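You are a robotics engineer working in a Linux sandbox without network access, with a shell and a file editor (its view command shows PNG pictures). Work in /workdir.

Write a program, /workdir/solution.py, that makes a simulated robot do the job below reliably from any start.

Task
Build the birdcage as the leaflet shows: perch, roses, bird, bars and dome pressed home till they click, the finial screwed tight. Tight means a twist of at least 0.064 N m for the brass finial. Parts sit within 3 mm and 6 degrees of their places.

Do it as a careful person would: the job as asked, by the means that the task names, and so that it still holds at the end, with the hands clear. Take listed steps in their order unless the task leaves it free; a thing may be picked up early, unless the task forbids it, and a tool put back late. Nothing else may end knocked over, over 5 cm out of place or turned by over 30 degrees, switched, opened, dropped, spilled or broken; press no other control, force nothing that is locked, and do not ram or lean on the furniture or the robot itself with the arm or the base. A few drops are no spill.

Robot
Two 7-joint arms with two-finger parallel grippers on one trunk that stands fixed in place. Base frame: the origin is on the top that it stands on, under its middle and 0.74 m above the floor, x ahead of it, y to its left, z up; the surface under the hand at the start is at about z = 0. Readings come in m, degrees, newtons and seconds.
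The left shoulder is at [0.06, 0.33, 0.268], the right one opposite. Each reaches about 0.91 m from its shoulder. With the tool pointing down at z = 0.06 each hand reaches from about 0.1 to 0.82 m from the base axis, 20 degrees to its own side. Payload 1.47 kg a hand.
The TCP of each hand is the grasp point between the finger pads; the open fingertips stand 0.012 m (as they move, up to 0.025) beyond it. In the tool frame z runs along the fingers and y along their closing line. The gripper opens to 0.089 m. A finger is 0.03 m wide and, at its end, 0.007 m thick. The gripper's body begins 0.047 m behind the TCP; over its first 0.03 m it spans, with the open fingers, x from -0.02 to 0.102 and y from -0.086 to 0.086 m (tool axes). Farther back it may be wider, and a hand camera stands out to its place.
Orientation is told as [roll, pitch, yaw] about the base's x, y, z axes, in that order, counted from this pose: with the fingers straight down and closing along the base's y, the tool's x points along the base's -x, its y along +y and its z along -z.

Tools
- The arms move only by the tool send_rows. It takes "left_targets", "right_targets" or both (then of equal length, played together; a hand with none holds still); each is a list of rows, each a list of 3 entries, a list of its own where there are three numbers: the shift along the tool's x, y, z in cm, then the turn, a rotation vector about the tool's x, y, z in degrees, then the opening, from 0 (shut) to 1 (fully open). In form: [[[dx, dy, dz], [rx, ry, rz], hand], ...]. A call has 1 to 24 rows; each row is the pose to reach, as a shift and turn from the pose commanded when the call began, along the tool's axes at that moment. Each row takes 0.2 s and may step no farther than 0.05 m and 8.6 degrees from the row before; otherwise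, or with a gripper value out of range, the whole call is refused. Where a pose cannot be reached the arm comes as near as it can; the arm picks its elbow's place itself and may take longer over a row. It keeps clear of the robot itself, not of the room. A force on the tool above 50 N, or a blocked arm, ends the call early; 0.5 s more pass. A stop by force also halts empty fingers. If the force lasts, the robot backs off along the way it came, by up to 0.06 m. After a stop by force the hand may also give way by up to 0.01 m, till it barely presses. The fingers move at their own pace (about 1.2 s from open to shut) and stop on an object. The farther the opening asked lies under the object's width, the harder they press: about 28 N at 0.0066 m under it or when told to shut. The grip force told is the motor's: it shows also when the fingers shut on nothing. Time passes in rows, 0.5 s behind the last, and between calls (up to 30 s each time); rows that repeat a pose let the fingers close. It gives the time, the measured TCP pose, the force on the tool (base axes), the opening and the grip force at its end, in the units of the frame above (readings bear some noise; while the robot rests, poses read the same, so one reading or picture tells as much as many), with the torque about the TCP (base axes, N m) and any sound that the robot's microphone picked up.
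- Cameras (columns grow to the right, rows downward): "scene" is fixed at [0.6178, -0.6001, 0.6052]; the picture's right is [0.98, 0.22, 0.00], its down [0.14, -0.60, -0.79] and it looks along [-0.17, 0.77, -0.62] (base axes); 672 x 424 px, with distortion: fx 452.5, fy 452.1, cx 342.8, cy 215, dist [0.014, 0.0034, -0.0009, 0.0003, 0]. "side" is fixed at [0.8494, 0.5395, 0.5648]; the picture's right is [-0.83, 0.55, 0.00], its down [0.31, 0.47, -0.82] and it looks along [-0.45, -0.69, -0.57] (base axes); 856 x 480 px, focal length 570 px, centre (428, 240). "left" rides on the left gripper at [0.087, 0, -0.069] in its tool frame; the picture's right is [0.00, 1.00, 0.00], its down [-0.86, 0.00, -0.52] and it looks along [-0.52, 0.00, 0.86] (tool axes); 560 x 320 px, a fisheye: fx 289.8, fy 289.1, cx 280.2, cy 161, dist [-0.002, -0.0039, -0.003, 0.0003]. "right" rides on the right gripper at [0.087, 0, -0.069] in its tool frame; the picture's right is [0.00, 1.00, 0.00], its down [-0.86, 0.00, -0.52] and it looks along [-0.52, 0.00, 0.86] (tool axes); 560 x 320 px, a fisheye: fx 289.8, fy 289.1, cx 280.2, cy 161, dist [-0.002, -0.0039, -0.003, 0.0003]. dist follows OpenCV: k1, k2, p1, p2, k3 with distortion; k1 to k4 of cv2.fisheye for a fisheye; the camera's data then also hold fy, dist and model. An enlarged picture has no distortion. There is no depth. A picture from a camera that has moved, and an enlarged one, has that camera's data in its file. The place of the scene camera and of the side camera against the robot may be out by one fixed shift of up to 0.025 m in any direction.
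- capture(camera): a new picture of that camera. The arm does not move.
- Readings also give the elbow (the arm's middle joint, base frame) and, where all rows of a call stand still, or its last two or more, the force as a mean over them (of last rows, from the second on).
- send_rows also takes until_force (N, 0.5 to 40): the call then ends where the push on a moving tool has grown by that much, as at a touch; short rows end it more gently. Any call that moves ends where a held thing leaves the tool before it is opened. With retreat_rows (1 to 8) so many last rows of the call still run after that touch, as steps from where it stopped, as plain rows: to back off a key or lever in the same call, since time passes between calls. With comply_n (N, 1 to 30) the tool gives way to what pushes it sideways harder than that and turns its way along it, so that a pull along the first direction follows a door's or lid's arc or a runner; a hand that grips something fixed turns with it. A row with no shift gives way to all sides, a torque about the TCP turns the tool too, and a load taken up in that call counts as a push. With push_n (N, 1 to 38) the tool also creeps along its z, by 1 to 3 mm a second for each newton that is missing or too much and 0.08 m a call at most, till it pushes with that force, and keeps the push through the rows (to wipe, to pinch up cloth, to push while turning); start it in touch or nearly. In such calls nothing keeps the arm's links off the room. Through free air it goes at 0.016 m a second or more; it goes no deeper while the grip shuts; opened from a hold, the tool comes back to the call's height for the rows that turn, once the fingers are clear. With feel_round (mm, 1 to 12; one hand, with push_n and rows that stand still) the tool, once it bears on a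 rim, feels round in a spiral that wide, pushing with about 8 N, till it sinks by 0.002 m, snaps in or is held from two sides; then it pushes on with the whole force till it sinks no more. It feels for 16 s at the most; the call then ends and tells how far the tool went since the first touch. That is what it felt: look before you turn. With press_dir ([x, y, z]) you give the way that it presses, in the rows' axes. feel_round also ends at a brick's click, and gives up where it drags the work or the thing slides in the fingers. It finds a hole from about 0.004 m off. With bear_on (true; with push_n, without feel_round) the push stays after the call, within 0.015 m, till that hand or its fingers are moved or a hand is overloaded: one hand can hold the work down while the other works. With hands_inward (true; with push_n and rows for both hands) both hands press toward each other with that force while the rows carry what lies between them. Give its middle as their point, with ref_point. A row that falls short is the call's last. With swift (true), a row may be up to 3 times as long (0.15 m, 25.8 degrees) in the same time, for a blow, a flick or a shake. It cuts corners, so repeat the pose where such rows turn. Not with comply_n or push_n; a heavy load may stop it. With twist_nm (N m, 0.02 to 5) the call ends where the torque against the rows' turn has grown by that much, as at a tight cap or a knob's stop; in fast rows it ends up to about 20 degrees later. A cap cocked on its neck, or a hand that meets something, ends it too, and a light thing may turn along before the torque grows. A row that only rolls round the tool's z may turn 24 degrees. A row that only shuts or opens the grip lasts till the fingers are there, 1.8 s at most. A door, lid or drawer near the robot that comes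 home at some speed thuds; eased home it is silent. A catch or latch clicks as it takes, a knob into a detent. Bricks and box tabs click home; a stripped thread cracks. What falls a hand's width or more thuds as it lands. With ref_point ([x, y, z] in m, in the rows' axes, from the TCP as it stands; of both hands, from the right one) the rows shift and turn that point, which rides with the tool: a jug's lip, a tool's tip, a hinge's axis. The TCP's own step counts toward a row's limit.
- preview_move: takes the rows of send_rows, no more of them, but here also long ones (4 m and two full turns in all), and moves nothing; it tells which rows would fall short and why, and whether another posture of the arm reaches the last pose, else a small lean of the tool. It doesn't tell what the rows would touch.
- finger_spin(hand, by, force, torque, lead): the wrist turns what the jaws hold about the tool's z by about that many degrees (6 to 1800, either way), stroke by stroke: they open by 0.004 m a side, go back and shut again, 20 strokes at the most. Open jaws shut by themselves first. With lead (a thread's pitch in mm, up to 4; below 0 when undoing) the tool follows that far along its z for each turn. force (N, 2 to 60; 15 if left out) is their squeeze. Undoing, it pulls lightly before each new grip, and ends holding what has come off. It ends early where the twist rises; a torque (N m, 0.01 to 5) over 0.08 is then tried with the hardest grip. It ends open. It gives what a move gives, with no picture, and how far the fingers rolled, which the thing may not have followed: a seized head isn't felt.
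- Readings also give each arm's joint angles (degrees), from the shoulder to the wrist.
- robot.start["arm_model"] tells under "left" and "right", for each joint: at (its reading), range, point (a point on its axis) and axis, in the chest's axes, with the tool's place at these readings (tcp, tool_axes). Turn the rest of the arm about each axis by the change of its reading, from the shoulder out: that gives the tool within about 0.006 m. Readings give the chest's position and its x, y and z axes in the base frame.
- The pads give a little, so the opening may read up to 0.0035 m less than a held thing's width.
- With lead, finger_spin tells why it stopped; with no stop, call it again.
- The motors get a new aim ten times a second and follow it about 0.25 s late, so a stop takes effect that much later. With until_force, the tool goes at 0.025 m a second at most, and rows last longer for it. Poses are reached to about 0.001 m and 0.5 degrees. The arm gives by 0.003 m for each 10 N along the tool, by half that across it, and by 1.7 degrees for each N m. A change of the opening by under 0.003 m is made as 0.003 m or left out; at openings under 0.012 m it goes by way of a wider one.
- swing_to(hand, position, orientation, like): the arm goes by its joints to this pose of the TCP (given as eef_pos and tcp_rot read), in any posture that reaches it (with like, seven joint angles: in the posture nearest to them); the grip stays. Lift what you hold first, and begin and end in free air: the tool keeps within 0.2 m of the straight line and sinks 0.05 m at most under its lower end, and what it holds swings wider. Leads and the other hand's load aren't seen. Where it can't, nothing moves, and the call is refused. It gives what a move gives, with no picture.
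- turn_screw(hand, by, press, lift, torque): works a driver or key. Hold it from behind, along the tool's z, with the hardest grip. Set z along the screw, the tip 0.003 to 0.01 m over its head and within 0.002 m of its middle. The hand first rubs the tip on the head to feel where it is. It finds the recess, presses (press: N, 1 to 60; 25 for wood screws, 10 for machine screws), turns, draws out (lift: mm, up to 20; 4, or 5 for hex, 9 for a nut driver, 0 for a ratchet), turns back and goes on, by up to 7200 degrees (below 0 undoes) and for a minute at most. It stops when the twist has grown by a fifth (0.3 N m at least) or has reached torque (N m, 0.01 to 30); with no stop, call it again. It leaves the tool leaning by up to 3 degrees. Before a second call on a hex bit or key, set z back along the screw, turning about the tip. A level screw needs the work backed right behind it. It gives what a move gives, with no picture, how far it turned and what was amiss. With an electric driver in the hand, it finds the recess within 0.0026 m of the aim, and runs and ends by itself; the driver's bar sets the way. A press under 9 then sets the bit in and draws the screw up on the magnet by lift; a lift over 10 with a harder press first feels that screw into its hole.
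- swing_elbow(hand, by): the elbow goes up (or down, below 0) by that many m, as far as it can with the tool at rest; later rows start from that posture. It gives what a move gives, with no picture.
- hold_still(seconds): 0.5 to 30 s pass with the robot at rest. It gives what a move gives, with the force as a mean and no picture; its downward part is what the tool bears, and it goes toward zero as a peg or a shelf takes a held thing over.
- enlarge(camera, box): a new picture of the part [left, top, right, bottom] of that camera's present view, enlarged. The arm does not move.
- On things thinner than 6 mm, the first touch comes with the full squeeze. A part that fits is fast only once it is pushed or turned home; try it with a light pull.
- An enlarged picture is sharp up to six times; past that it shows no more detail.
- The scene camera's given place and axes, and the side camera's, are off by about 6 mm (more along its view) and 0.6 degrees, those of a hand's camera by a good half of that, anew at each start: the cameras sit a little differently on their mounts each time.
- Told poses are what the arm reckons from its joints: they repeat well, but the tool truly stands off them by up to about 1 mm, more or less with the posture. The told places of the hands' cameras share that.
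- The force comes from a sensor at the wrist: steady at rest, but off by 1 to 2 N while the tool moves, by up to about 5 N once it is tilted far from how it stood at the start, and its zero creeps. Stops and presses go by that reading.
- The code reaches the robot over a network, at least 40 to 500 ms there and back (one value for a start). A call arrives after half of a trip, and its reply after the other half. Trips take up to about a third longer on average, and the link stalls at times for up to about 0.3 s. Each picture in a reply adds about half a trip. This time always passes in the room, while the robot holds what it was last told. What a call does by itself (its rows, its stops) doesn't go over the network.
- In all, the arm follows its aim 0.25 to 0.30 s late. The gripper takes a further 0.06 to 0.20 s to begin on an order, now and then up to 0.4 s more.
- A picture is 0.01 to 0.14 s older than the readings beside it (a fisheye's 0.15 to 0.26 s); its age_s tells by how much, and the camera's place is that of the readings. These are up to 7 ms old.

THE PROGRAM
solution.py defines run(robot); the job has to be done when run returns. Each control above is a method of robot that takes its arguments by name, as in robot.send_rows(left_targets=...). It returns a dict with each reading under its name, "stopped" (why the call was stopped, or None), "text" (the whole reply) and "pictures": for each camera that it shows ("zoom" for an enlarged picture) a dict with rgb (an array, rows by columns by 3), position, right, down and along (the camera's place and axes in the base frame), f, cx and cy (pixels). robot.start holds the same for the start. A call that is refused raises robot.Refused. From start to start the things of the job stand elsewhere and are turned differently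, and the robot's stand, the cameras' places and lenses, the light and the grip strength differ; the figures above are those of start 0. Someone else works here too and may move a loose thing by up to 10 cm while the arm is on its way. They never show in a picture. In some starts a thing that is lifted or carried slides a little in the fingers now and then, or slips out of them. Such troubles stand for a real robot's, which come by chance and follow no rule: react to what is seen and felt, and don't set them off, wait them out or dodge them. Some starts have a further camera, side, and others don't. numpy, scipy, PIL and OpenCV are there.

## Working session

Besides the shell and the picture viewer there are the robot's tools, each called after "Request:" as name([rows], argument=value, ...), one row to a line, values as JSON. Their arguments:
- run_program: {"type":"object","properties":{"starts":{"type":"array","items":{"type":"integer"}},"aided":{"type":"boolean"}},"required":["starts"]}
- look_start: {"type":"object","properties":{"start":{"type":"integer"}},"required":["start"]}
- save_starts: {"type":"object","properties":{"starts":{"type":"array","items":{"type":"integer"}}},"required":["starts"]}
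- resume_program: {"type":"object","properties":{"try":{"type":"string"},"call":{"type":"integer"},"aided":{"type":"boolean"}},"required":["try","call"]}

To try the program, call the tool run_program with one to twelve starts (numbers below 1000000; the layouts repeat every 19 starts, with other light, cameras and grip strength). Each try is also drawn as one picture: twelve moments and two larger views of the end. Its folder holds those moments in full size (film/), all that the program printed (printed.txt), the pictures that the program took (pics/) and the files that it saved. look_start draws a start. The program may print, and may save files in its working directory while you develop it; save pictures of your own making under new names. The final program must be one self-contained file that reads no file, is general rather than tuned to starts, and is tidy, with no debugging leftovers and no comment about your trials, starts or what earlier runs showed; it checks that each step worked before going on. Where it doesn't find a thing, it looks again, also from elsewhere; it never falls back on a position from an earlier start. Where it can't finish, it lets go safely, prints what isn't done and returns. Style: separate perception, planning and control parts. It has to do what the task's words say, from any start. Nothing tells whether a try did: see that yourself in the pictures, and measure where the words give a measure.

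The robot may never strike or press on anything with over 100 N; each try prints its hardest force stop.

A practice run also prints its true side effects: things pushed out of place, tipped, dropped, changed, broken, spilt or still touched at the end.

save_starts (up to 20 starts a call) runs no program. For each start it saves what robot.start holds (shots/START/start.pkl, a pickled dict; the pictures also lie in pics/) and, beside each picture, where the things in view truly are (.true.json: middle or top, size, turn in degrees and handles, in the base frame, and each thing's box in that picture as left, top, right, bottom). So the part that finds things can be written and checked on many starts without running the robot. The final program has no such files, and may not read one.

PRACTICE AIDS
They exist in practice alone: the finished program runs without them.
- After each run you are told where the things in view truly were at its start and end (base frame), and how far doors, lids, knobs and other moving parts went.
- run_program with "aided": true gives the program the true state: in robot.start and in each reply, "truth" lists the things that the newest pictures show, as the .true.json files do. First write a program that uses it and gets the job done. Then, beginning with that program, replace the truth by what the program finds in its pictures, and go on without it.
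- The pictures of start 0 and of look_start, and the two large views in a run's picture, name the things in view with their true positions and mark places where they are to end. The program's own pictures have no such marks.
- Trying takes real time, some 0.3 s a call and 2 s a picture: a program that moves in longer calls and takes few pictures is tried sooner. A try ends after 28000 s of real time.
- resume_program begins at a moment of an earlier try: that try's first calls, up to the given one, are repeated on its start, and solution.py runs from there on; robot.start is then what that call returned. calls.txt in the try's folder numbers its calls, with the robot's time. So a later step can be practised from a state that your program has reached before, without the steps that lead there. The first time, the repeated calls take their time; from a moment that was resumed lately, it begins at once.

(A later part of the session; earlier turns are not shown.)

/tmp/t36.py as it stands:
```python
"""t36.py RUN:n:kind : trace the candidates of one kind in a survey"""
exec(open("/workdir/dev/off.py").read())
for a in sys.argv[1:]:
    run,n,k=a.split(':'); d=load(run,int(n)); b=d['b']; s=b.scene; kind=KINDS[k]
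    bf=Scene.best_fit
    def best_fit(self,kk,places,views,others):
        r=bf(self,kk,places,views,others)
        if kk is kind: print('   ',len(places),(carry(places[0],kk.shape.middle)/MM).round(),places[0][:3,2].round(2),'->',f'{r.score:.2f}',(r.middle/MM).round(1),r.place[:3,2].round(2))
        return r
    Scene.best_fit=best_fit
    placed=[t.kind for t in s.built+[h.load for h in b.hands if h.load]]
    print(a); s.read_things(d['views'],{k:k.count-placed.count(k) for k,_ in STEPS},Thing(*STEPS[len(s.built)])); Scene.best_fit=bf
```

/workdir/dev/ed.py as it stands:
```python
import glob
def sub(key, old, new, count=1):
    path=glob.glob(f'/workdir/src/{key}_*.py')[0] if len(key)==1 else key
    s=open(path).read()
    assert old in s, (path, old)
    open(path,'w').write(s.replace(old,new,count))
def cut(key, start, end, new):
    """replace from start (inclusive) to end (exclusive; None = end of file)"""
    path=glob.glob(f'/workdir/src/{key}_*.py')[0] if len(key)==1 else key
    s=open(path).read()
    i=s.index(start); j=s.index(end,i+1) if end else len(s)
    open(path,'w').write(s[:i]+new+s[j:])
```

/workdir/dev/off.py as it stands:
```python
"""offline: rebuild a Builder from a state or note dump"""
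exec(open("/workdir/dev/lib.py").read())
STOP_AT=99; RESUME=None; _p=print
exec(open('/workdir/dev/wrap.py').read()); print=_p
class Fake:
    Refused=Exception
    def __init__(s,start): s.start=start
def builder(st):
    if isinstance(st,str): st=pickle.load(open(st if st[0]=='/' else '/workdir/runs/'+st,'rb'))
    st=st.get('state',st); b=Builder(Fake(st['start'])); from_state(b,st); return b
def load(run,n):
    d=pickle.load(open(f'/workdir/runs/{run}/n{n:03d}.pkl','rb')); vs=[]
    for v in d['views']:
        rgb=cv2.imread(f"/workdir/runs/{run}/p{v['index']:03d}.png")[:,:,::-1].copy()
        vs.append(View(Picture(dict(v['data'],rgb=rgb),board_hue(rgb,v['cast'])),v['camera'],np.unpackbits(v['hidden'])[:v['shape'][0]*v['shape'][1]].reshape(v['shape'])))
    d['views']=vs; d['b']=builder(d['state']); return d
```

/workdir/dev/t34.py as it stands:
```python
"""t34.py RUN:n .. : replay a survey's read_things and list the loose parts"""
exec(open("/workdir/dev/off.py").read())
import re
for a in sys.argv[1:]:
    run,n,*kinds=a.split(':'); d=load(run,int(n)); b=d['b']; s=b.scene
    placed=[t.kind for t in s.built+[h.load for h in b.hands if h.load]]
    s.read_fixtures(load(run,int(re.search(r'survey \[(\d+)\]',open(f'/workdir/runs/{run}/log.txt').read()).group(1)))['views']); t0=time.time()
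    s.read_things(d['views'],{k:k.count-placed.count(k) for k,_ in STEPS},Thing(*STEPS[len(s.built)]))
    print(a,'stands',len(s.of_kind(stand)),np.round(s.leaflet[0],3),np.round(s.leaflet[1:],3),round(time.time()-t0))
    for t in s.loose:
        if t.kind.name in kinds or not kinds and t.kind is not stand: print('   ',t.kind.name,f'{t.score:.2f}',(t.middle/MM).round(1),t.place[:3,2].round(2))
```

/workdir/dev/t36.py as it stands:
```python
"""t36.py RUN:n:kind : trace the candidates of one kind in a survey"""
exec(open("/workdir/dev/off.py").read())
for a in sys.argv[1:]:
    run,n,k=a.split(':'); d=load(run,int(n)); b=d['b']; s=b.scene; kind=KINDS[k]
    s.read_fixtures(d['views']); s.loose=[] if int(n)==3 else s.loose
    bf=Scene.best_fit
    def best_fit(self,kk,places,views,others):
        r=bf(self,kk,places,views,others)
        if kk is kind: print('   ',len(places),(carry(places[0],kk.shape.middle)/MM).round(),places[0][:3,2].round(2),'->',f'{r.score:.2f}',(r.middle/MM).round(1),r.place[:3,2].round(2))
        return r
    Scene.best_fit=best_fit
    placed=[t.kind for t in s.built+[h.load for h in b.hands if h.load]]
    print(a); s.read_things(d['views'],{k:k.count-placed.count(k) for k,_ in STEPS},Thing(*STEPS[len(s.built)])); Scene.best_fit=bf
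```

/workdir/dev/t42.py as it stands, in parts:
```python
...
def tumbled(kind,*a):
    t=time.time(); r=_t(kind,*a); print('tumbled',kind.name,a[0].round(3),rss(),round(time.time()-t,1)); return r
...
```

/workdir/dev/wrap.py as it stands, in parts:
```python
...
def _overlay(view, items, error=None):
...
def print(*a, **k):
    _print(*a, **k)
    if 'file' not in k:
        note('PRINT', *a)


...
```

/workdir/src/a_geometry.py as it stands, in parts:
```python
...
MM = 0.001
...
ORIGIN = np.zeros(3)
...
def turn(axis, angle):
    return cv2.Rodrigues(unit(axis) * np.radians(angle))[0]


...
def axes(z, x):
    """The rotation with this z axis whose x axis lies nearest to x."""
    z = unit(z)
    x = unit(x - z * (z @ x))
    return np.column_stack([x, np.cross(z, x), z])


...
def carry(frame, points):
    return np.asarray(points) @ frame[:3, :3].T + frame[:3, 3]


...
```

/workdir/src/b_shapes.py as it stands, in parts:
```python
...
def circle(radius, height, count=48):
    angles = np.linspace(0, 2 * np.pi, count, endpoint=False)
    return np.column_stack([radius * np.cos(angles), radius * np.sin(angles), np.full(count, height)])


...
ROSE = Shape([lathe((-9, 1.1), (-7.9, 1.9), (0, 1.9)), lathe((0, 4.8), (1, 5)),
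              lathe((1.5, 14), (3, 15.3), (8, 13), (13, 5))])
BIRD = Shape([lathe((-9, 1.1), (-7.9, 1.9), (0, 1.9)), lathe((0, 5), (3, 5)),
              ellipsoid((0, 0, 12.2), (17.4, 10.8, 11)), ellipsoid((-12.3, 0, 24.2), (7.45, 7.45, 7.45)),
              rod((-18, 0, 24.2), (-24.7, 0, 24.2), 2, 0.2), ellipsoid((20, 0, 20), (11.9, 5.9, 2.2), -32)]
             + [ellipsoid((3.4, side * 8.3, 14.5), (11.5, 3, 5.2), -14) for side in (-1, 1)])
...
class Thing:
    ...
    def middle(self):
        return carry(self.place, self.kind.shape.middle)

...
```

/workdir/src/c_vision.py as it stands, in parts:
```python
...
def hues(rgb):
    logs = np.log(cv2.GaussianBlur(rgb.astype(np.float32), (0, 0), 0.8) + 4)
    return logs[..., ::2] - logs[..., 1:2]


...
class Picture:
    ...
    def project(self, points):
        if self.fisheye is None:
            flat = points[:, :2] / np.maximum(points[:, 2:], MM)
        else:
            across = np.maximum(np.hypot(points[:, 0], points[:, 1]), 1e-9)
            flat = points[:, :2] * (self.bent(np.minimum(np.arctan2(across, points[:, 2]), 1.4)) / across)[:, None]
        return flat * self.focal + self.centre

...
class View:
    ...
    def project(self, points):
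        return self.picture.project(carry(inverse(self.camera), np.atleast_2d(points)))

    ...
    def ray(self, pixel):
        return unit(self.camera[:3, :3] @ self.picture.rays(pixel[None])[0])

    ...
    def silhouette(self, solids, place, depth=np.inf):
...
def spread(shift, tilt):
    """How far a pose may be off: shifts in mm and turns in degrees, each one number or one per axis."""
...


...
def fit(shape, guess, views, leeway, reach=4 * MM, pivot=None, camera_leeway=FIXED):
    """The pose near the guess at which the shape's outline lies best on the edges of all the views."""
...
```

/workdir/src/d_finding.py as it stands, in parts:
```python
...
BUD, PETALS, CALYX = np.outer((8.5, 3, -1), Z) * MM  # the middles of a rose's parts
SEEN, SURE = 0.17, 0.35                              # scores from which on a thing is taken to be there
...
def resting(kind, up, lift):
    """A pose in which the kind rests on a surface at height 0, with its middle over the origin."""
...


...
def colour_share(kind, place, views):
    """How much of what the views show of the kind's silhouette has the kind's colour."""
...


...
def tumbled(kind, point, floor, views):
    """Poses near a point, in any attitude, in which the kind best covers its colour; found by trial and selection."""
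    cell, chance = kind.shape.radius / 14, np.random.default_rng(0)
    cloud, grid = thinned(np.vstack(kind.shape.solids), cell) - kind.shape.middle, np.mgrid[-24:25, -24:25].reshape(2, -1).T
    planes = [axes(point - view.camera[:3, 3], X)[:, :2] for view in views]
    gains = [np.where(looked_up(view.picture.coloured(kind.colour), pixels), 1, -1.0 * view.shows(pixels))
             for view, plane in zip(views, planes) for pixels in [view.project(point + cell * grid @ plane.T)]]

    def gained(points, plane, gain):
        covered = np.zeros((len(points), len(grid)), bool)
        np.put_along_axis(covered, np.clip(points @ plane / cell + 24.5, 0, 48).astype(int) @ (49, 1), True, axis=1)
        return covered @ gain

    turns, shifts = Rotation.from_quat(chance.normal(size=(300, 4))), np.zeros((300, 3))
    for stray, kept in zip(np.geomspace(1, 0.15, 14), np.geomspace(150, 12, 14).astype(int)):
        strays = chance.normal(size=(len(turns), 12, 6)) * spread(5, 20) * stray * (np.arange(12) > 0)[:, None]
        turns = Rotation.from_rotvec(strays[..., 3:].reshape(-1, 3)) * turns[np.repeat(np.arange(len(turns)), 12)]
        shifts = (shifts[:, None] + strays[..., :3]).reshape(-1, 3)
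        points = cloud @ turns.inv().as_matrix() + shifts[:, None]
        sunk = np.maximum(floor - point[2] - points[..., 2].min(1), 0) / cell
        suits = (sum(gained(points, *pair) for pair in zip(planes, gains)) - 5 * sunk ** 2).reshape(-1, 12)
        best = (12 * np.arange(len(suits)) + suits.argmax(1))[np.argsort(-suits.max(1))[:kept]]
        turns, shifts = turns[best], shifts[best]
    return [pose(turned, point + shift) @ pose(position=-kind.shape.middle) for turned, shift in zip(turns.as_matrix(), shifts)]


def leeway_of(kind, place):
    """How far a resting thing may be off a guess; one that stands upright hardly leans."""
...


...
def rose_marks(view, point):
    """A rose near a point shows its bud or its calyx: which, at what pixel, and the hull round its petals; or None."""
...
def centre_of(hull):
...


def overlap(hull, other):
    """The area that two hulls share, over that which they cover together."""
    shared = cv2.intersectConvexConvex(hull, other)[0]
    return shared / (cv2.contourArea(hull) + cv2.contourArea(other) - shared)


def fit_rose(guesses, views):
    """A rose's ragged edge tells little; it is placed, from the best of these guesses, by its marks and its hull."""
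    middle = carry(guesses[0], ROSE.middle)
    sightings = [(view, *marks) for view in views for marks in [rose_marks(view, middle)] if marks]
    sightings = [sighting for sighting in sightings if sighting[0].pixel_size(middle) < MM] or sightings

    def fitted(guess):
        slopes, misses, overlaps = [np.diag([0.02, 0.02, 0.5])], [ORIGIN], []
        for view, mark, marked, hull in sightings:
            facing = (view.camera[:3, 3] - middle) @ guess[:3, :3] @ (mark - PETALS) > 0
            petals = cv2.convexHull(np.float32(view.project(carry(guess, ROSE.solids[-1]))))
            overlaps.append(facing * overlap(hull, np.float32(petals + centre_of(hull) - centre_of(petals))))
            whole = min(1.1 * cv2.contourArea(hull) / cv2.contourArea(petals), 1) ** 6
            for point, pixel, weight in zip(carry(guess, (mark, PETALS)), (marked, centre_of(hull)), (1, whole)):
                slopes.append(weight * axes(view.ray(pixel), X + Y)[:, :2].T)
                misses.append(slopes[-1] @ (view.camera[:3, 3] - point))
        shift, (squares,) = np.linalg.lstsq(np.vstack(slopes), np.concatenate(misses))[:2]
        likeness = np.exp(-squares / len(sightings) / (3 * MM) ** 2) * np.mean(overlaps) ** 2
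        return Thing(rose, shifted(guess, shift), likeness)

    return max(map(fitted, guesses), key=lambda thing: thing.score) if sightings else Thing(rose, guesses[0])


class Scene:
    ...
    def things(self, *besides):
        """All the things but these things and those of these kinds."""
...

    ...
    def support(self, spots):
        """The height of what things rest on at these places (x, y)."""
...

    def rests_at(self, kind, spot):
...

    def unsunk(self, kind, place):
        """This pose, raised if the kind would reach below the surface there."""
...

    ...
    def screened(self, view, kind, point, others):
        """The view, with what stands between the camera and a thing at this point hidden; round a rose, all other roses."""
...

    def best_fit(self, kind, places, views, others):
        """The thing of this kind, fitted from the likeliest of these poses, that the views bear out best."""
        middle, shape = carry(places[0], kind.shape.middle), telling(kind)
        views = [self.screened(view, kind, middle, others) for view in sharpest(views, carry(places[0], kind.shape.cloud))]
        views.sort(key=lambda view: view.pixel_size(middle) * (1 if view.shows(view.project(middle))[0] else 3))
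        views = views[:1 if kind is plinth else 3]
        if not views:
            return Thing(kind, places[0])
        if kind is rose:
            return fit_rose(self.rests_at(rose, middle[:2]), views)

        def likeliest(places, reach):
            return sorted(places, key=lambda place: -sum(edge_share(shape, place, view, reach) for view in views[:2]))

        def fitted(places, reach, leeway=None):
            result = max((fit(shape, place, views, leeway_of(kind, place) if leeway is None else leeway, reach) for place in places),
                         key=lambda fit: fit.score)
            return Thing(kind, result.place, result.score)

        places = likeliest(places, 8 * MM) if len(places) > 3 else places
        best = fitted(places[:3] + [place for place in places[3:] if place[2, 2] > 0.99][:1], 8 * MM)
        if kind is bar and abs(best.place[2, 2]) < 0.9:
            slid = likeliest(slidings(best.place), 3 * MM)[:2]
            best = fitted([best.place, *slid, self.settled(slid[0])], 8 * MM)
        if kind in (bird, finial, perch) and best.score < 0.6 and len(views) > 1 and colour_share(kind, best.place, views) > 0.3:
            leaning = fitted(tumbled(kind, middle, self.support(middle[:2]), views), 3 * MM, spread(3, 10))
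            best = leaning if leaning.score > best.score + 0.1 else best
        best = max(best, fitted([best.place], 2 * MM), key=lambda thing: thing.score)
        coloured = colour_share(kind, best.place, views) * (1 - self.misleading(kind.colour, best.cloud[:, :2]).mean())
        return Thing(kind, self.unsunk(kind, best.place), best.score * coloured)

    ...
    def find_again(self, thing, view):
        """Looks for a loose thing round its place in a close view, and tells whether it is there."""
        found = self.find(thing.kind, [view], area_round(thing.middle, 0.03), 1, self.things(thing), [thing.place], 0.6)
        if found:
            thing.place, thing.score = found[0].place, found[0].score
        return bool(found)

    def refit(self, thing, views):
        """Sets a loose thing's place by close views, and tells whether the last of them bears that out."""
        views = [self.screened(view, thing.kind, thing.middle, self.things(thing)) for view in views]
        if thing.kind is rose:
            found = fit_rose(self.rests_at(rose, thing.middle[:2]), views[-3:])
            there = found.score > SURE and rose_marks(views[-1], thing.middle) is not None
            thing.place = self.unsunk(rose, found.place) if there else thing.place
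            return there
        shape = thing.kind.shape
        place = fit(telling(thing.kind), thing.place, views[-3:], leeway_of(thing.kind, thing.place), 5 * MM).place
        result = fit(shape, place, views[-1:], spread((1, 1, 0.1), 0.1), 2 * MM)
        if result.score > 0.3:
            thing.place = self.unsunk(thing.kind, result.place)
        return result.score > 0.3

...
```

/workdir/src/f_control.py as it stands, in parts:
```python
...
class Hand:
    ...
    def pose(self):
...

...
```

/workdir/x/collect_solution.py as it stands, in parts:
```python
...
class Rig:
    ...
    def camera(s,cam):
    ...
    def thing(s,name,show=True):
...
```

```bash
cd /workdir; PYTHONPATH=dev python3 - <<'E'
from ed import *
cut('d','def overlap(hull, other):','def fit_rose(','''def overlap(hull, other):
    """The area that two hulls share when they are laid centre on centre, over that which they cover together."""
    scale = 60 / np.ptp(other, axis=0).max()
    masks = [cv2.fillConvexPoly(np.zeros((160, 160), np.uint8), np.int32((corners - centre_of(corners)) * scale + 80), 1)
             for corners in (hull, other)]
    return np.sum(masks[0] & masks[1]) / np.sum(masks[0] | masks[1])


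''')
sub('d',"overlaps.append(facing * overlap(hull, np.float32(petals + centre_of(hull) - centre_of(petals))))","overlaps.append(facing * overlap(hull, petals))")
sub('d',"""        if kind in (bird, finial, perch) and best.score < 0.6 and len(views) > 1 and colour_share(kind, best.place, views) > 0.3:
""","""        if kind in (bird, finial, perch) and best.score < 0.6 and min(len(places), len(views)) > 1:
""")
sub('d',"""            leaning = fitted(tumbled(kind, middle, self.support(middle[:2]), views), 3 * MM, spread(3, 10))
            best = leaning if leaning.score > best.score + 0.1 else best
""","""            if colour_share(kind, best.place, views) > 0.3:
                leaning = fitted(tumbled(kind, middle, self.support(middle[:2]), views), 3 * MM, spread(3, 10))
                best = leaning if leaning.score > best.score + 0.1 else best
""")
sub('d',"        return covered @ gain\n","        return covered @ np.float32(gain)\n")
sub('d',"        points = cloud @ turns.inv().as_matrix() + shifts[:, None]\n","        points = np.float32(cloud) @ np.float32(turns.inv().as_matrix()) + np.float32(shifts[:, None])\n")
sub('d',"np.clip(points @ plane / cell + 24.5, 0, 48).astype(int) @ (49, 1)","np.int32(np.clip(points @ np.float32(plane / cell) + 24.5, 0, 48)) @ np.int32([49, 1])")
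E
cd dev; python3 t36.py 033_start112:3:perch 2>&1 | tail -5;  python3 t42.py 032_start112 | head -12; cd ..; ./B 032_start103 | tail -60
```

```text
    1 [344. 215.  41.] [0. 0. 1.] -> 0.10 [347.  214.9  40.4] [0. 0. 1.]
    1 [525.  14.  41.] [0. 0. 1.] -> 0.06 [521.7  15.8  40.3] [ 0. -0.  1.]
    48 [512.   0.  19.] [-0.71 -0.71 -0.05] -> 0.79 [513.1   0.8  19.5] [-0.68 -0.73 -0.06]
    48 [ 488. -206.   19.] [ 1.    0.   -0.05] -> 0.28 [ 487.6 -206.8   19.3] [ 1.   -0.05 -0.05]
    48 [ 462. -206.   19.] [-1.    0.   -0.05] -> 0.21 [ 455.3 -207.1   19.8] [-1.    0.   -0.07]
views 292
fixtures 292
tumbled perch [ 0.474 -0.218  0.019] 419 0.4
tumbled perch [ 0.474 -0.19   0.019] 419 0.3
things 419 16.967957258224487
    ring 0.62 [ 474.6 -203.9   20. ] [ 0.   -0.01  1.  ]
    dome 0.75 [452.4 152.3  52.8] [ 0.01 -0.01  1.  ]
    bird 0.50 [537.5 -44.4  23.8] [-0.08  0.95 -0.3 ]
    rose 0.77 [548.6 139.3  27. ] [0. 0. 1.]
    rose 0.65 [525.9  56.1  20.9] [0. 0. 1.]
    finial 0.35 [293.7 274.   24.5] [0. 0. 1.]
    perch 0.72 [513.1   1.9  19.7] [-0.69 -0.72 -0.02]
202 grasp 0.0266 0.0312 9.4 [0.2 0. 0.3]
216 gauge rose 0.9618343 [-0.3248 -0.2567 -0.1538 -0.2837 0.4045 0.0447] [-0.0004 0. 0.0248 0. -0. 0. ] [016]
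224 sight 0.97487646 [ 0.0524 0.2288 -0.2578 0.1866 0.1302 0.0886] [017]
226 peck [0. 0. 0.] 6.521 [0. 0.3 0.2] [-0.22 0.04 2.48]
236 pressed False [-0.11 0.17 1.78]
247 tamped True [-0.1702 -0.2169 0.4389]
254 inspect rose True 0.6894 [0.2956 0.1857 0.0271] [0. 0. 1.] [018]
258 inspect rose True 0.6894 [0.2965 0.1853 0.0255] [0. 0. 1.] [019]
258 pick right 18 True [0.2989 0.186 0.0476] [ 0.1344 0.036 -0.9903] 0.0437
263 inspect rose True 0.6894 [0.2976 0.1859 0.0221] [0. 0. 1.] [020]
267 grasp 0.0297 0.032 4.3 [0. 0.1 0.4]
268 grasp 0.02665 0.0316 11.3 [0.2 0. 0.5]
269 send_rows stopped in row 5 (right hand): the held thing left the tool; the commanded pose is now the measu
269 PRINT The rose slipped out of the fingers.
304 survey [021]
309 inspect rose True 0.4498 [0.2757 0.1695 0.022 ] [ 0. 0. -1.] [022]
312 inspect rose True 0.4498 [0.2785 0.1698 0.0121] [ 0. 0. -1.] [023]
312 pick right 36 False [0.2743 0.174 0.0411] [ 0. 0. -1.] 0.0158
318 inspect rose False 0.4498 [0.2785 0.1698 0.0121] [ 0. 0. -1.] [024]
318 PRINT The rose is not where it was seen.
353 survey [025]
358 inspect rose True 0.4649 [0.2756 0.1693 0.022 ] [ 0. 0. -1.] [026]
361 inspect rose True 0.4649 [0.2785 0.1697 0.012 ] [ 0. 0. -1.] [027]
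361 pick right 36 False [0.2743 0.1739 0.041 ] [ 0. 0. -1.] 0.0158
367 inspect rose False 0.4649 [0.2785 0.1697 0.012 ] [ 0. 0. -1.] [028]
367 PRINT The rose is not where it was seen.
402 survey [029]
407 inspect rose True 0.3341 [0.2896 0.1717 0.0095] [-0.6278 -0.1682 0.76 ] [030]
410 inspect rose False 0.3341 [0.2896 0.1717 0.0095] [-0.6278 -0.1682 0.76 ] [031]
410 PRINT The rose is not where it was seen.
441 survey [032]
446 inspect rose True 0.4647 [0.2757 0.1695 0.022 ] [ 0. 0. -1.] [033]
449 inspect rose True 0.4647 [0.2785 0.1696 0.012 ] [ 0. 0. -1.] [034]
449 pick right 36 False [0.2742 0.1738 0.041 ] [ 0. 0. -1.] 0.0158
455 inspect rose False 0.4647 [0.2785 0.1696 0.012 ] [ 0. 0. -1.] [035]
455 PRINT The rose is not where it was seen.
490 survey [036]
495 inspect rose True 0.4586 [0.2756 0.1693 0.022 ] [ 0. 0. -1.] [037]
498 inspect rose True 0.4586 [0.2785 0.1696 0.012 ] [ 0. 0. -1.] [038]
498 pick right 36 False [0.2742 0.1738 0.0411] [ 0. 0. -1.] 0.0158
504 inspect rose False 0.4586 [0.2785 0.1696 0.012 ] [ 0. 0. -1.] [039]
504 PRINT The rose is not where it was seen.
539 survey [040]
544 inspect rose True 0.3367 [0.2899 0.1714 0.0095] [-0.6278 -0.1682 0.76 ] [041]
547 inspect rose False 0.3367 [0.2899 0.1714 0.0095] [-0.6278 -0.1682 0.76 ] [042]
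547 PRINT The rose is not where it was seen.
578 survey [043]
583 inspect rose True 0.3382 [0.2762 0.1699 0.0221] [ 0. 0. -1.] [044]
586 inspect rose True 0.3382 [0.2789 0.1699 0.012 ] [ 0. 0. -1.] [045]
586 pick right 36 False [0.2746 0.1741 0.041 ] [ 0. 0. -1.] 0.0158
592 inspect rose False 0.3382 [0.2789 0.1699 0.012 ] [ 0. 0. -1.] [046]
592 PRINT The rose is not where it was seen.
627 survey [047]
632 inspect rose True 0.4659 [0.2758 0.1691 0.022 ] [ 0. 0. -1.] [048]
635 inspect rose True 0.4659 [0.2785 0.1694 0.012 ] [ 0. 0. -1.] [049]
635 pick right 36 False [0.2743 0.1736 0.0411] [ 0. 0. -1.] 0.0158
641 inspect rose False 0.4659 [0.2785 0.1694 0.012 ] [ 0. 0. -1.] [050]
641 PRINT The rose is not where it was seen.
644 PRINT Not fitted: rose, bird, bar, bar, bar, bar, bar, bar, bar, bar, ring, dome, finial.
644 PRINT built 2 time 1155 cpu 564
```

```bash
cd /workdir; python3 - <<'E'
exec(open("/workdir/dev/off.py").read())
ims=[]
d=load('032_start103',24)
for v in d['views']:
    im=_overlay(v,[(ROSE,d['place'])]); 
    m=rose_marks(v,carry(d['place'],ROSE.middle))
    raw=(255*(v.picture.rgb[:,:,::-1]/255.)**0.7).astype(np.uint8)
    if m:
        cv2.polylines(im,[np.int32(m[2])],True,(255,0,0),2); cv2.circle(im,tuple(map(int,m[1])),6,(0,0,255),-1); print(m[0])
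    print(v.camera[:3,3],v.camera[:3,2],im.shape)
    ims.append(np.vstack([cv2.resize(raw,(450,450)),cv2.resize(im,(450,450))]))
cv2.imwrite('v/a.png',np.hstack(ims))
E
```

```text
[-0.    -0.    -0.001]
[0.2022 0.1724 0.2487] [ 0.5207 -0.0016 -0.8537] (560, 560, 3)
[-0.    -0.    -0.001]
[0.2758 0.0823 0.2595] [ 0.0027  0.5207 -0.8537] (560, 560, 3)
[-0.    -0.    -0.001]
[0.2161 0.2375 0.1527] [ 0.3637 -0.3618 -0.8584] (560, 560, 3)
```

View /workdir/v/a.png

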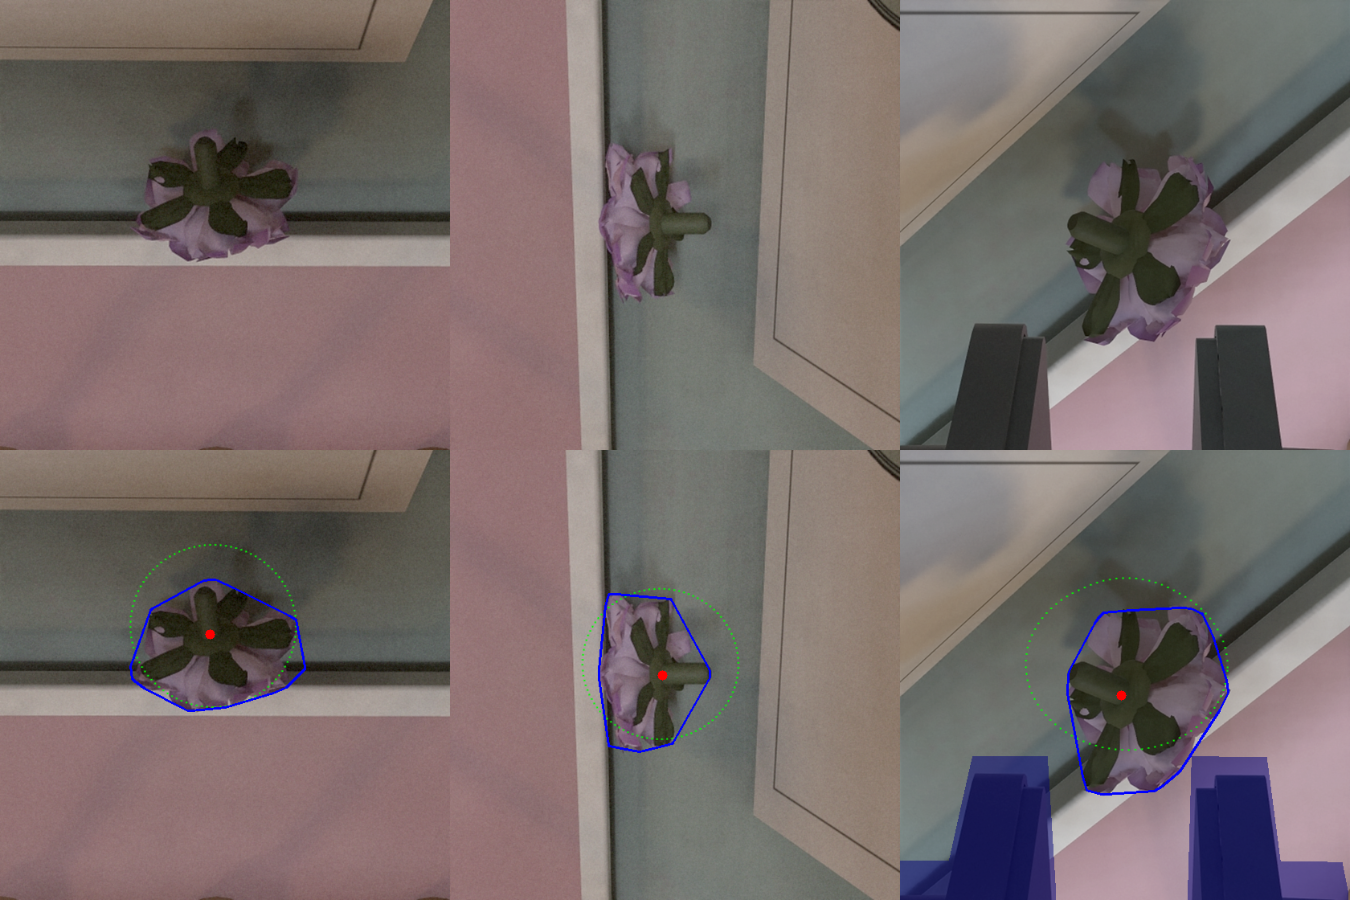

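```bash
cd /workdir; ./B 032_start106 | awk '$1>280' | head -60
```

```text
296 survey [023]
301 inspect bird True 0.7412 [0.537 0.1889 0.0221] [0.9209 0.1289 0.3679] [024]
301 pick left 113 False [0.5446 0.2252 0.0492] [ 0.2055 -0.0938 -0.9741] 0.016
305 inspect bird True 0.7412 [0.5379 0.1887 0.0223] [0.9304 0.1363 0.3404] [025]
309 grasp 0 0.0043 25.9 [0. 0. 0.4]
320 inspect bird True 0.431 [0.4575 0.0903 0.0221] [-0.0519 -0.9349 0.3512] [026]
320 pick right 111 False [0.4798 0.0848 0.0523] [ 0.415 -0.502 -0.7588] 0.016
325 inspect bird True 0.431 [0.4575 0.0902 0.0222] [-0.0577 -0.9365 0.346 ] [027]
329 grasp 0 0.004 25.2 [-0.6 0. 0.7]
341 inspect bird False 0 [0.46 0.09 0.0235] [ 0.9373 -0.0155 -0.3481] [028]
341 PRINT The bird is not where it was seen.
373 survey [029]
378 inspect bird False 0.5519 [0.4586 0.0906 0.0236] [ 0.9282 -0.0123 -0.3719] [030]
378 PRINT The bird is not where it was seen.
409 survey [031]
414 inspect bird False 0.5888 [0.4589 0.09 0.0234] [ 0.9489 -0.0127 -0.3154] [032]
414 PRINT The bird is not where it was seen.
445 survey [033]
450 inspect bird False 0.5087 [0.4593 0.0902 0.0236] [ 0.927 -0.0199 -0.3744] [034]
450 PRINT The bird is not where it was seen.
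481 survey [035]
486 inspect bird False 0.5416 [0.4583 0.0905 0.0236] [ 0.9261 -0.0135 -0.3771] [036]
486 PRINT The bird is not where it was seen.
517 survey [037]
522 inspect bird False 0.6199 [0.4588 0.09 0.0235] [ 0.9415 -0.0143 -0.3368] [038]
522 PRINT The bird is not where it was seen.
553 survey [039]
558 inspect bird False 0.5658 [0.4588 0.0901 0.0236] [ 0.9321 -0.0249 -0.3613] [040]
558 PRINT The bird is not where it was seen.
559 PRINT Not fitted: bird, bar, bar, bar, bar, bar, bar, bar, bar, ring, dome, finial.
559 PRINT built 3 time 796 cpu 140
```

```bash
cd /workdir; python3 dev/cat.py 032_start106 24 25 27 28 30 32; python3 -c "
import cv2;print(cv2.imread('/workdir/v/a.png').shape)"; cat dev/cat.py
```

```text
(998, 1400, 3)
"""cat.py RUN n1 n2 .. : note overlays side by side -> v/a.png"""
import sys,glob
from PIL import Image
ims=[Image.open(glob.glob(f'/workdir/runs/{sys.argv[1]}/n{int(n):03d}_*.jpg')[0]) for n in sys.argv[2:]]
H=330; W=Image.new('RGB',(1400,2000)); x=y=0
for i in ims:
    i.thumbnail((1400,H))
    if x+i.size[0]>1400: x=0;y+=H+4
    W.paste(i,(x,y)); x+=i.size[0]+4
W.crop((0,0,1400,y+H)).save('/workdir/v/a.png')
```

View /workdir/v/a.png

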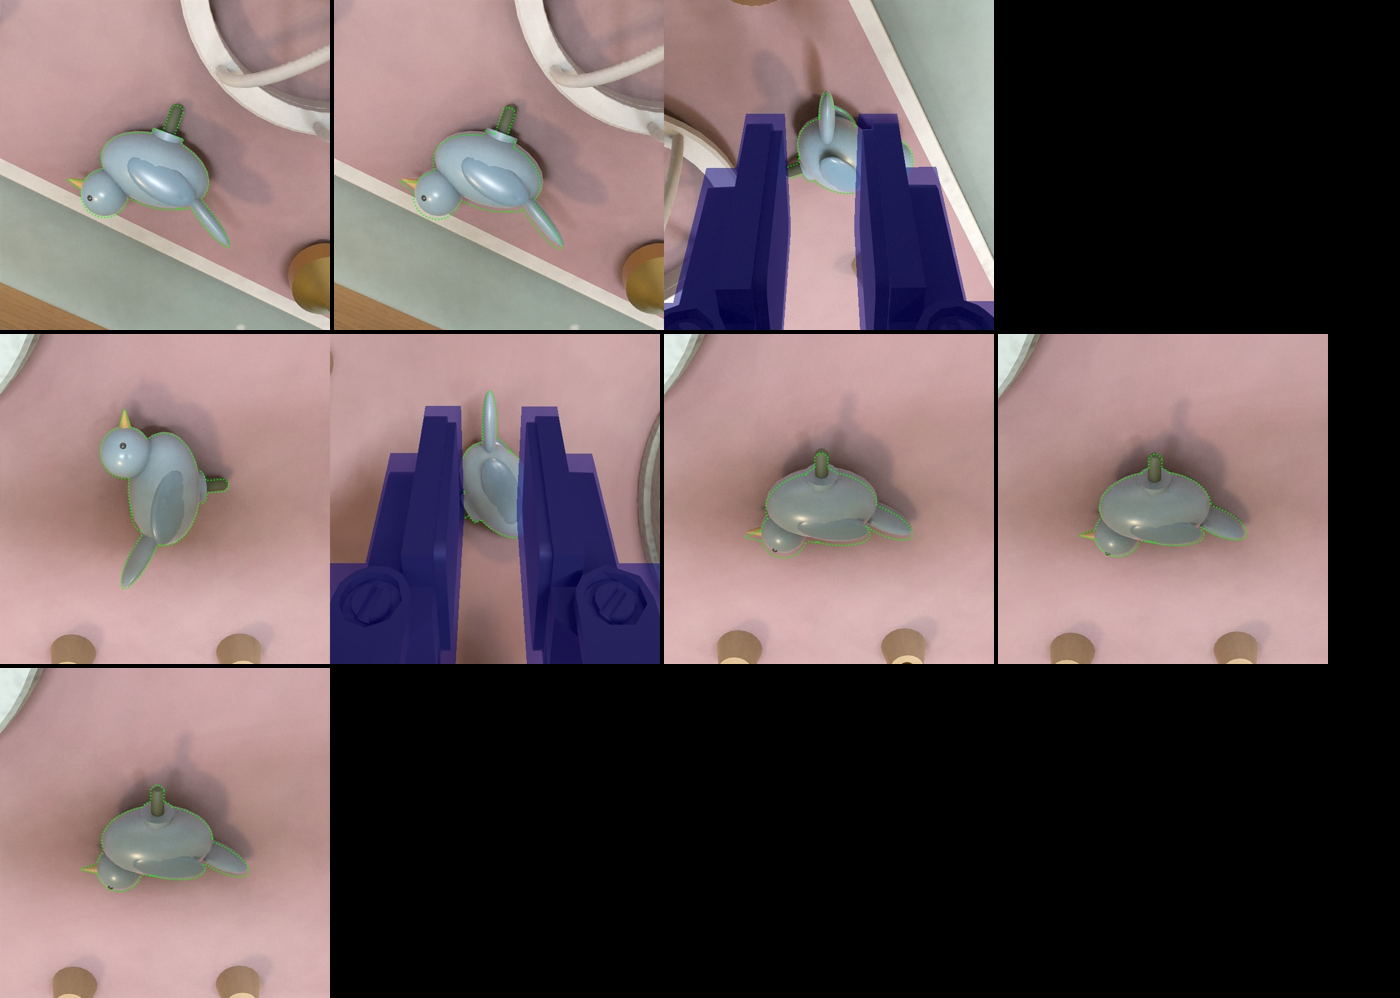

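```bash
cd /workdir/dev; python3 - <<'E'
exec(open("/workdir/dev/off.py").read())
for n in (24,26,28,30):
    d=load('032_start106',n); v=d['views'][0]; pl=d['place']
    m=v.silhouette(BIRD.solids,pl)>0
    h=hues(v.picture.rgb)-v.picture.cast
    f=fit(BIRD,pl,[v],leeway_of(bird,pl),8*MM)
    print(n,v.picture.cast,np.percentile(h[m],(20,50,80),axis=0).round(2).tolist(),f.score,colour_share(bird,pl,[v]),np.bincount(v.picture._colours[m],minlength=15), v.picture.rgb[m].mean(0))
E
cat t41.py | head -20
```

```text
24 [ 0.2993 -0.0093] [[-0.49, 0.03], [-0.45, 0.08], [-0.38, 0.11]] 0.91766924 0.803376781766903 [  479    39   396  1209   742   289  1158 21079     0     0     0   472   155    88   132] [116.6478 132.9442 140.9842]
26 [ 0.2984 -0.0068] [[-0.47, -0.06], [-0.4, 0.01], [-0.29, 0.07]] 0.8860005 0.4839260416288278 [  445   165  4200  3862  1472  1017  2015 13322     0     0     0   492   221   123   195] [101.5941 109.7104 109.8067]
28 [ 0.2992 -0.0067] [[-0.4, -0.08], [-0.36, -0.05], [-0.29, 0.01]] 0.8161537 0.034341039320292435 [ 1191  1078 11414  6015   911   633  2359   869     0     0     0   688    53    94     0] [95.9813 97.4739 91.8226]
30 [ 0.2989 -0.0061] [[-0.4, -0.08], [-0.36, -0.04], [-0.28, 0.01]] 0.84745365 0.02902803664194789 [  582    63 11236  6123  1417   756  3179   732     0     0     0   819    80   227     3] [89.0115 92.3042 87.2302]
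"""t41.py RUN:n:x,y,z[:size] : colour classes round a point in the sharpest views -> v/a.png"""
exec(open("/workdir/dev/off.py").read())
PAL=dict(pink=(180,150,255),mint=(180,255,180),white=(255,255,255),blue=(255,100,0),mauve=(200,0,200),green=(0,120,0),wood=(0,90,160),brass=(0,220,255))
rows=[]; S=330
for a in sys.argv[1:]:
    run,n,p,*sz=a.split(':'); d=load(run,int(n)); p=np.array(eval(p)); sz=float(sz[0]) if sz else 0.06
    vs=sharpest(d['views'],np.array([p,p+0.01,p-0.01])); vs.sort(key=lambda v:v.pixel_size(p)); ims=[]
    for v in vs[:2]:
        c=v.project(p)[0]; h=sz/v.pixel_size(p); M=np.array([[S/2/h,0,S/2-c[0]*S/2/h],[0,S/2/h,S/2-c[1]*S/2/h]])
        cl=np.uint8([PAL[c[0]] for c in COLOURS])[v.picture._colours]
        ims+=[cv2.warpAffine(v.picture.rgb[:,:,::-1],M,(S,S)),cv2.warpAffine(cl,M,(S,S))]
        hu=hues(v.picture.rgb)-v.picture.cast; print(a,'cast',np.round(v.picture.cast,3),'px mm',round(v.pixel_size(p)/MM,2),'hue there',np.round(np.median(hu[int(c[1])-2:int(c[1])+3,int(c[0])-2:int(c[0])+3].reshape(-1,2),0),3))
    ims+=[ims[0]*0]*(4-len(ims)); rows.append(np.hstack(ims))
cv2.imwrite('/workdir/v/a.png',np.vstack(rows))
```

```bash
cd /workdir; cat dev/t30.py; cat dev/t38.py; cp -r src /tmp/src_032; PYTHONPATH=dev python3 - <<'E'
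from ed import *
cut('d',"    def fitted(guess):\n        slopes, misses, overlaps","        shift, (squares,)",'''    def fitted(guess):
        slopes, misses, overlaps = [np.diag([0.02, 0.02, 0.5])], [ORIGIN], []
        for view, mark, marked, hull in sightings:
            facing = (view.camera[:3, 3] - middle) @ guess[:3, :3] @ (mark - PETALS) > 0
            expected = cv2.convexHull(np.float32(view.project(carry(guess, ROSE.solids[-1] if mark is BUD else ROSE.cloud))))
            overlaps.append(facing * overlap(hull, expected))
            whole = min(1.1 * cv2.contourArea(hull) / cv2.contourArea(expected), 1) ** 6
            for point, pixel, weight in zip(carry(guess, (mark, PETALS)), (marked, centre_of(hull)), (1, whole)):
                slopes.append(weight * axes(view.ray(pixel), X + Y)[:, :2].T)
                misses.append(slopes[-1] @ (view.camera[:3, 3] - point))
''')
sub('d','''    def best_fit(self, kind, places, views, others):''','''    def lying_rose(self, spot, views):
        """The rose near a spot, in one of its rests or, if that suits the views much better, leaning on something."""
        best = fit_rose(self.rests_at(rose, spot), views)
        if best.score < 0.6 and len(views) > 1:
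            tilts = [resting(rose, turn(Y, tilt) @ Z, 0) for tilt in range(15, 180, 15)]
            leaning = fit_rose([pose(turn(Z, yaw), (*spot, self.support(spot))) @ place
                                for place in tilts for yaw in range(0, 360, 15)], views)
            best = leaning if leaning.score > best.score + 0.12 else best
        return best

    def best_fit(self, kind, places, views, others):''')
sub('d',"            return fit_rose(self.rests_at(rose, middle[:2]), views)\n","            return self.lying_rose(middle[:2], views)\n")
sub('d',"            found = fit_rose(self.rests_at(rose, thing.middle[:2]), views[-3:])\n","            found = self.lying_rose(thing.middle[:2], views[-3:])\n")
sub('d','''        return bool(found)

    def refit(self, thing, views):''','''        return bool(found) or self.refit(thing, [view], 0.6)      # a hand's shadow can take a thing's colour away

    def refit(self, thing, views, enough=0.3):''')
sub('d',"there = found.score > SURE and rose_marks","there = found.score > enough and rose_marks")
sub('d','''        if result.score > 0.3:
            thing.place = self.unsunk(thing.kind, result.place)
        return result.score > 0.3''','''        if result.score > enough:
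            thing.place = self.unsunk(thing.kind, result.place)
        return result.score > enough''')
E
cd dev; python3 t30.py 032_start103:22 032_start103:23 032_start103:24 032_start103:30 032_start103:31 032_start106:28 032_start106:30; python3 t34.py 032_start103:21:rose 032_start103:29:rose
```

```text
exec(open("/workdir/dev/off.py").read())
ims=[]
for a in sys.argv[1:]:
    run,n=a.split(':'); d=load(run,int(n)); s=d['b'].scene
    t=min(s.loose,key=lambda t:np.abs(t.place-d['place']).max())
    vs=[s.screened(v,t.kind,t.middle,s.things(t)) for v in d['views'][-3:]]
    print(a,t.kind.name,t.middle,[(o.kind.name,o.middle.round(3),round(o.score,2)) for o in s.things(t) if np.linalg.norm(o.middle-t.middle)<0.06])
    if len(vs)>1: print(s.refit(t,d['views']))
    else: print(s.find_again(t,d['views'][0]))
    print(t.middle,t.place[:3,2].round(2),t.score)
    for v in vs:
        im=_overlay(v,[(t.kind.shape,t.place)]); m=t.kind is rose and rose_marks(v,t.middle)
        if m: cv2.polylines(im,[np.int32(m[2])],True,(0,255,255)); cv2.circle(im,tuple(map(int,m[1])),4,(0,0,255),-1)
        ims.append(cv2.resize(im,(280,280),interpolation=cv2.INTER_AREA))
ims+=[ims[0]*0]*(-len(ims)%5)
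cv2.imwrite('/workdir/v/a.png',np.vstack([np.hstack(ims[i:i+5]) for i in range(0,len(ims),5)]))
exec(open("/workdir/dev/off.py").read())
ims=[]
for a in sys.argv[1:]:
    run,n=a.split(':'); d=load(run,int(n)); s=d['b'].scene
    for v in d['views'][-2:]:
        im=_overlay(v,[(t.kind.shape,t.place) for t in s.things()])
        ims.append(cv2.resize(im,(440,440),interpolation=cv2.INTER_AREA))
ims+=[ims[0]*0]*(-len(ims)%3)
cv2.imwrite('/workdir/v/a.png',np.vstack([np.hstack(ims[i:i+3]) for i in range(0,len(ims),3)]))
032_start103:22 rose [0.2757 0.1695 0.022 ] []
True
[0.2791 0.1694 0.011 ] [ 0.  0. -1.] 0.4520044076573584
032_start103:23 rose [0.2785 0.1698 0.0121] []
True
[0.2804 0.1701 0.0145] [ 0.84  0.22 -0.5 ] 0.44980636264603796
032_start103:24 rose [0.2785 0.1698 0.0121] []
True
[0.2805 0.1698 0.0155] [ 0.84  0.22 -0.5 ] 0.44980636264603796
032_start103:30 rose [0.2896 0.1717 0.0095] [('stand', array([0.345, 0.17 , 0.018]), np.float64(0.42))]
True
[0.2896 0.1717 0.0095] [-0.63 -0.17  0.76] 0.36330808301298867
032_start103:31 rose [0.2896 0.1717 0.0095] [('stand', array([0.345, 0.17 , 0.018]), np.float64(0.42))]
False
[0.2896 0.1717 0.0095] [-0.63 -0.17  0.76] 0.3341494318612835
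032_start106:28 bird [0.46   0.09   0.0235] []
True
[0.4587 0.0901 0.0236] [ 0.93 -0.02 -0.35] 0.0
032_start106:30 bird [0.4586 0.0906 0.0236] []
True
[0.4587 0.0902 0.0236] [ 0.93 -0.02 -0.36] 0.5519112338601189
032_start103:21:rose stands 12 [0.    0.255] [-0.214  0.202] 5
    rose 0.44 [279.8 169.3  15.3] [0.97 0.26 0.  ]
032_start103:29:rose stands 12 [0.    0.255] [-0.214  0.202] 5
    rose 0.33 [283.8 177.6   9.5] [-0.65  0.    0.76]
```

```bash
cd /workdir/dev; python3 t30.py 032_start103:24 032_start103:31 032_start103:42 >/dev/null; python3 - <<'E'
exec(open("/workdir/dev/off.py").read())
for n in (23,24,31,42):
    d=load('032_start103',n); s=d['b'].scene
    t=min(s.loose,key=lambda t:np.abs(t.place-d['place']).max())
    vs=[s.screened(v,t.kind,t.middle,s.things(t)) for v in d['views'][-3:]]
    t0=time.time(); r=s.lying_rose(t.middle[:2],vs); print(n,r.score,r.middle,r.place[:3,2],s.support(t.middle[:2]),time.time()-t0, fit_rose(s.rests_at(rose,t.middle[:2]),vs).score)
E
```

```text
23 0.7407692745550801 [0.2804 0.1701 0.0145] [ 0.8365  0.2241 -0.5   ] 0.0 0.38099026679992676 0.42083275526631925
24 0.7194383145573301 [0.2805 0.1698 0.0155] [ 0.8365  0.2241 -0.5   ] 0.0 0.5432038307189941 0.31195142288024025
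31 0.2556108181518291 [0.2795 0.1699 0.0217] [1. 0. 0.] 0.011 0.33635544776916504 0.022352844536118344
42 0.27011292426787886 [0.2795 0.1696 0.0214] [1. 0. 0.] 0.011 0.33997321128845215 0.021019164698719728
```

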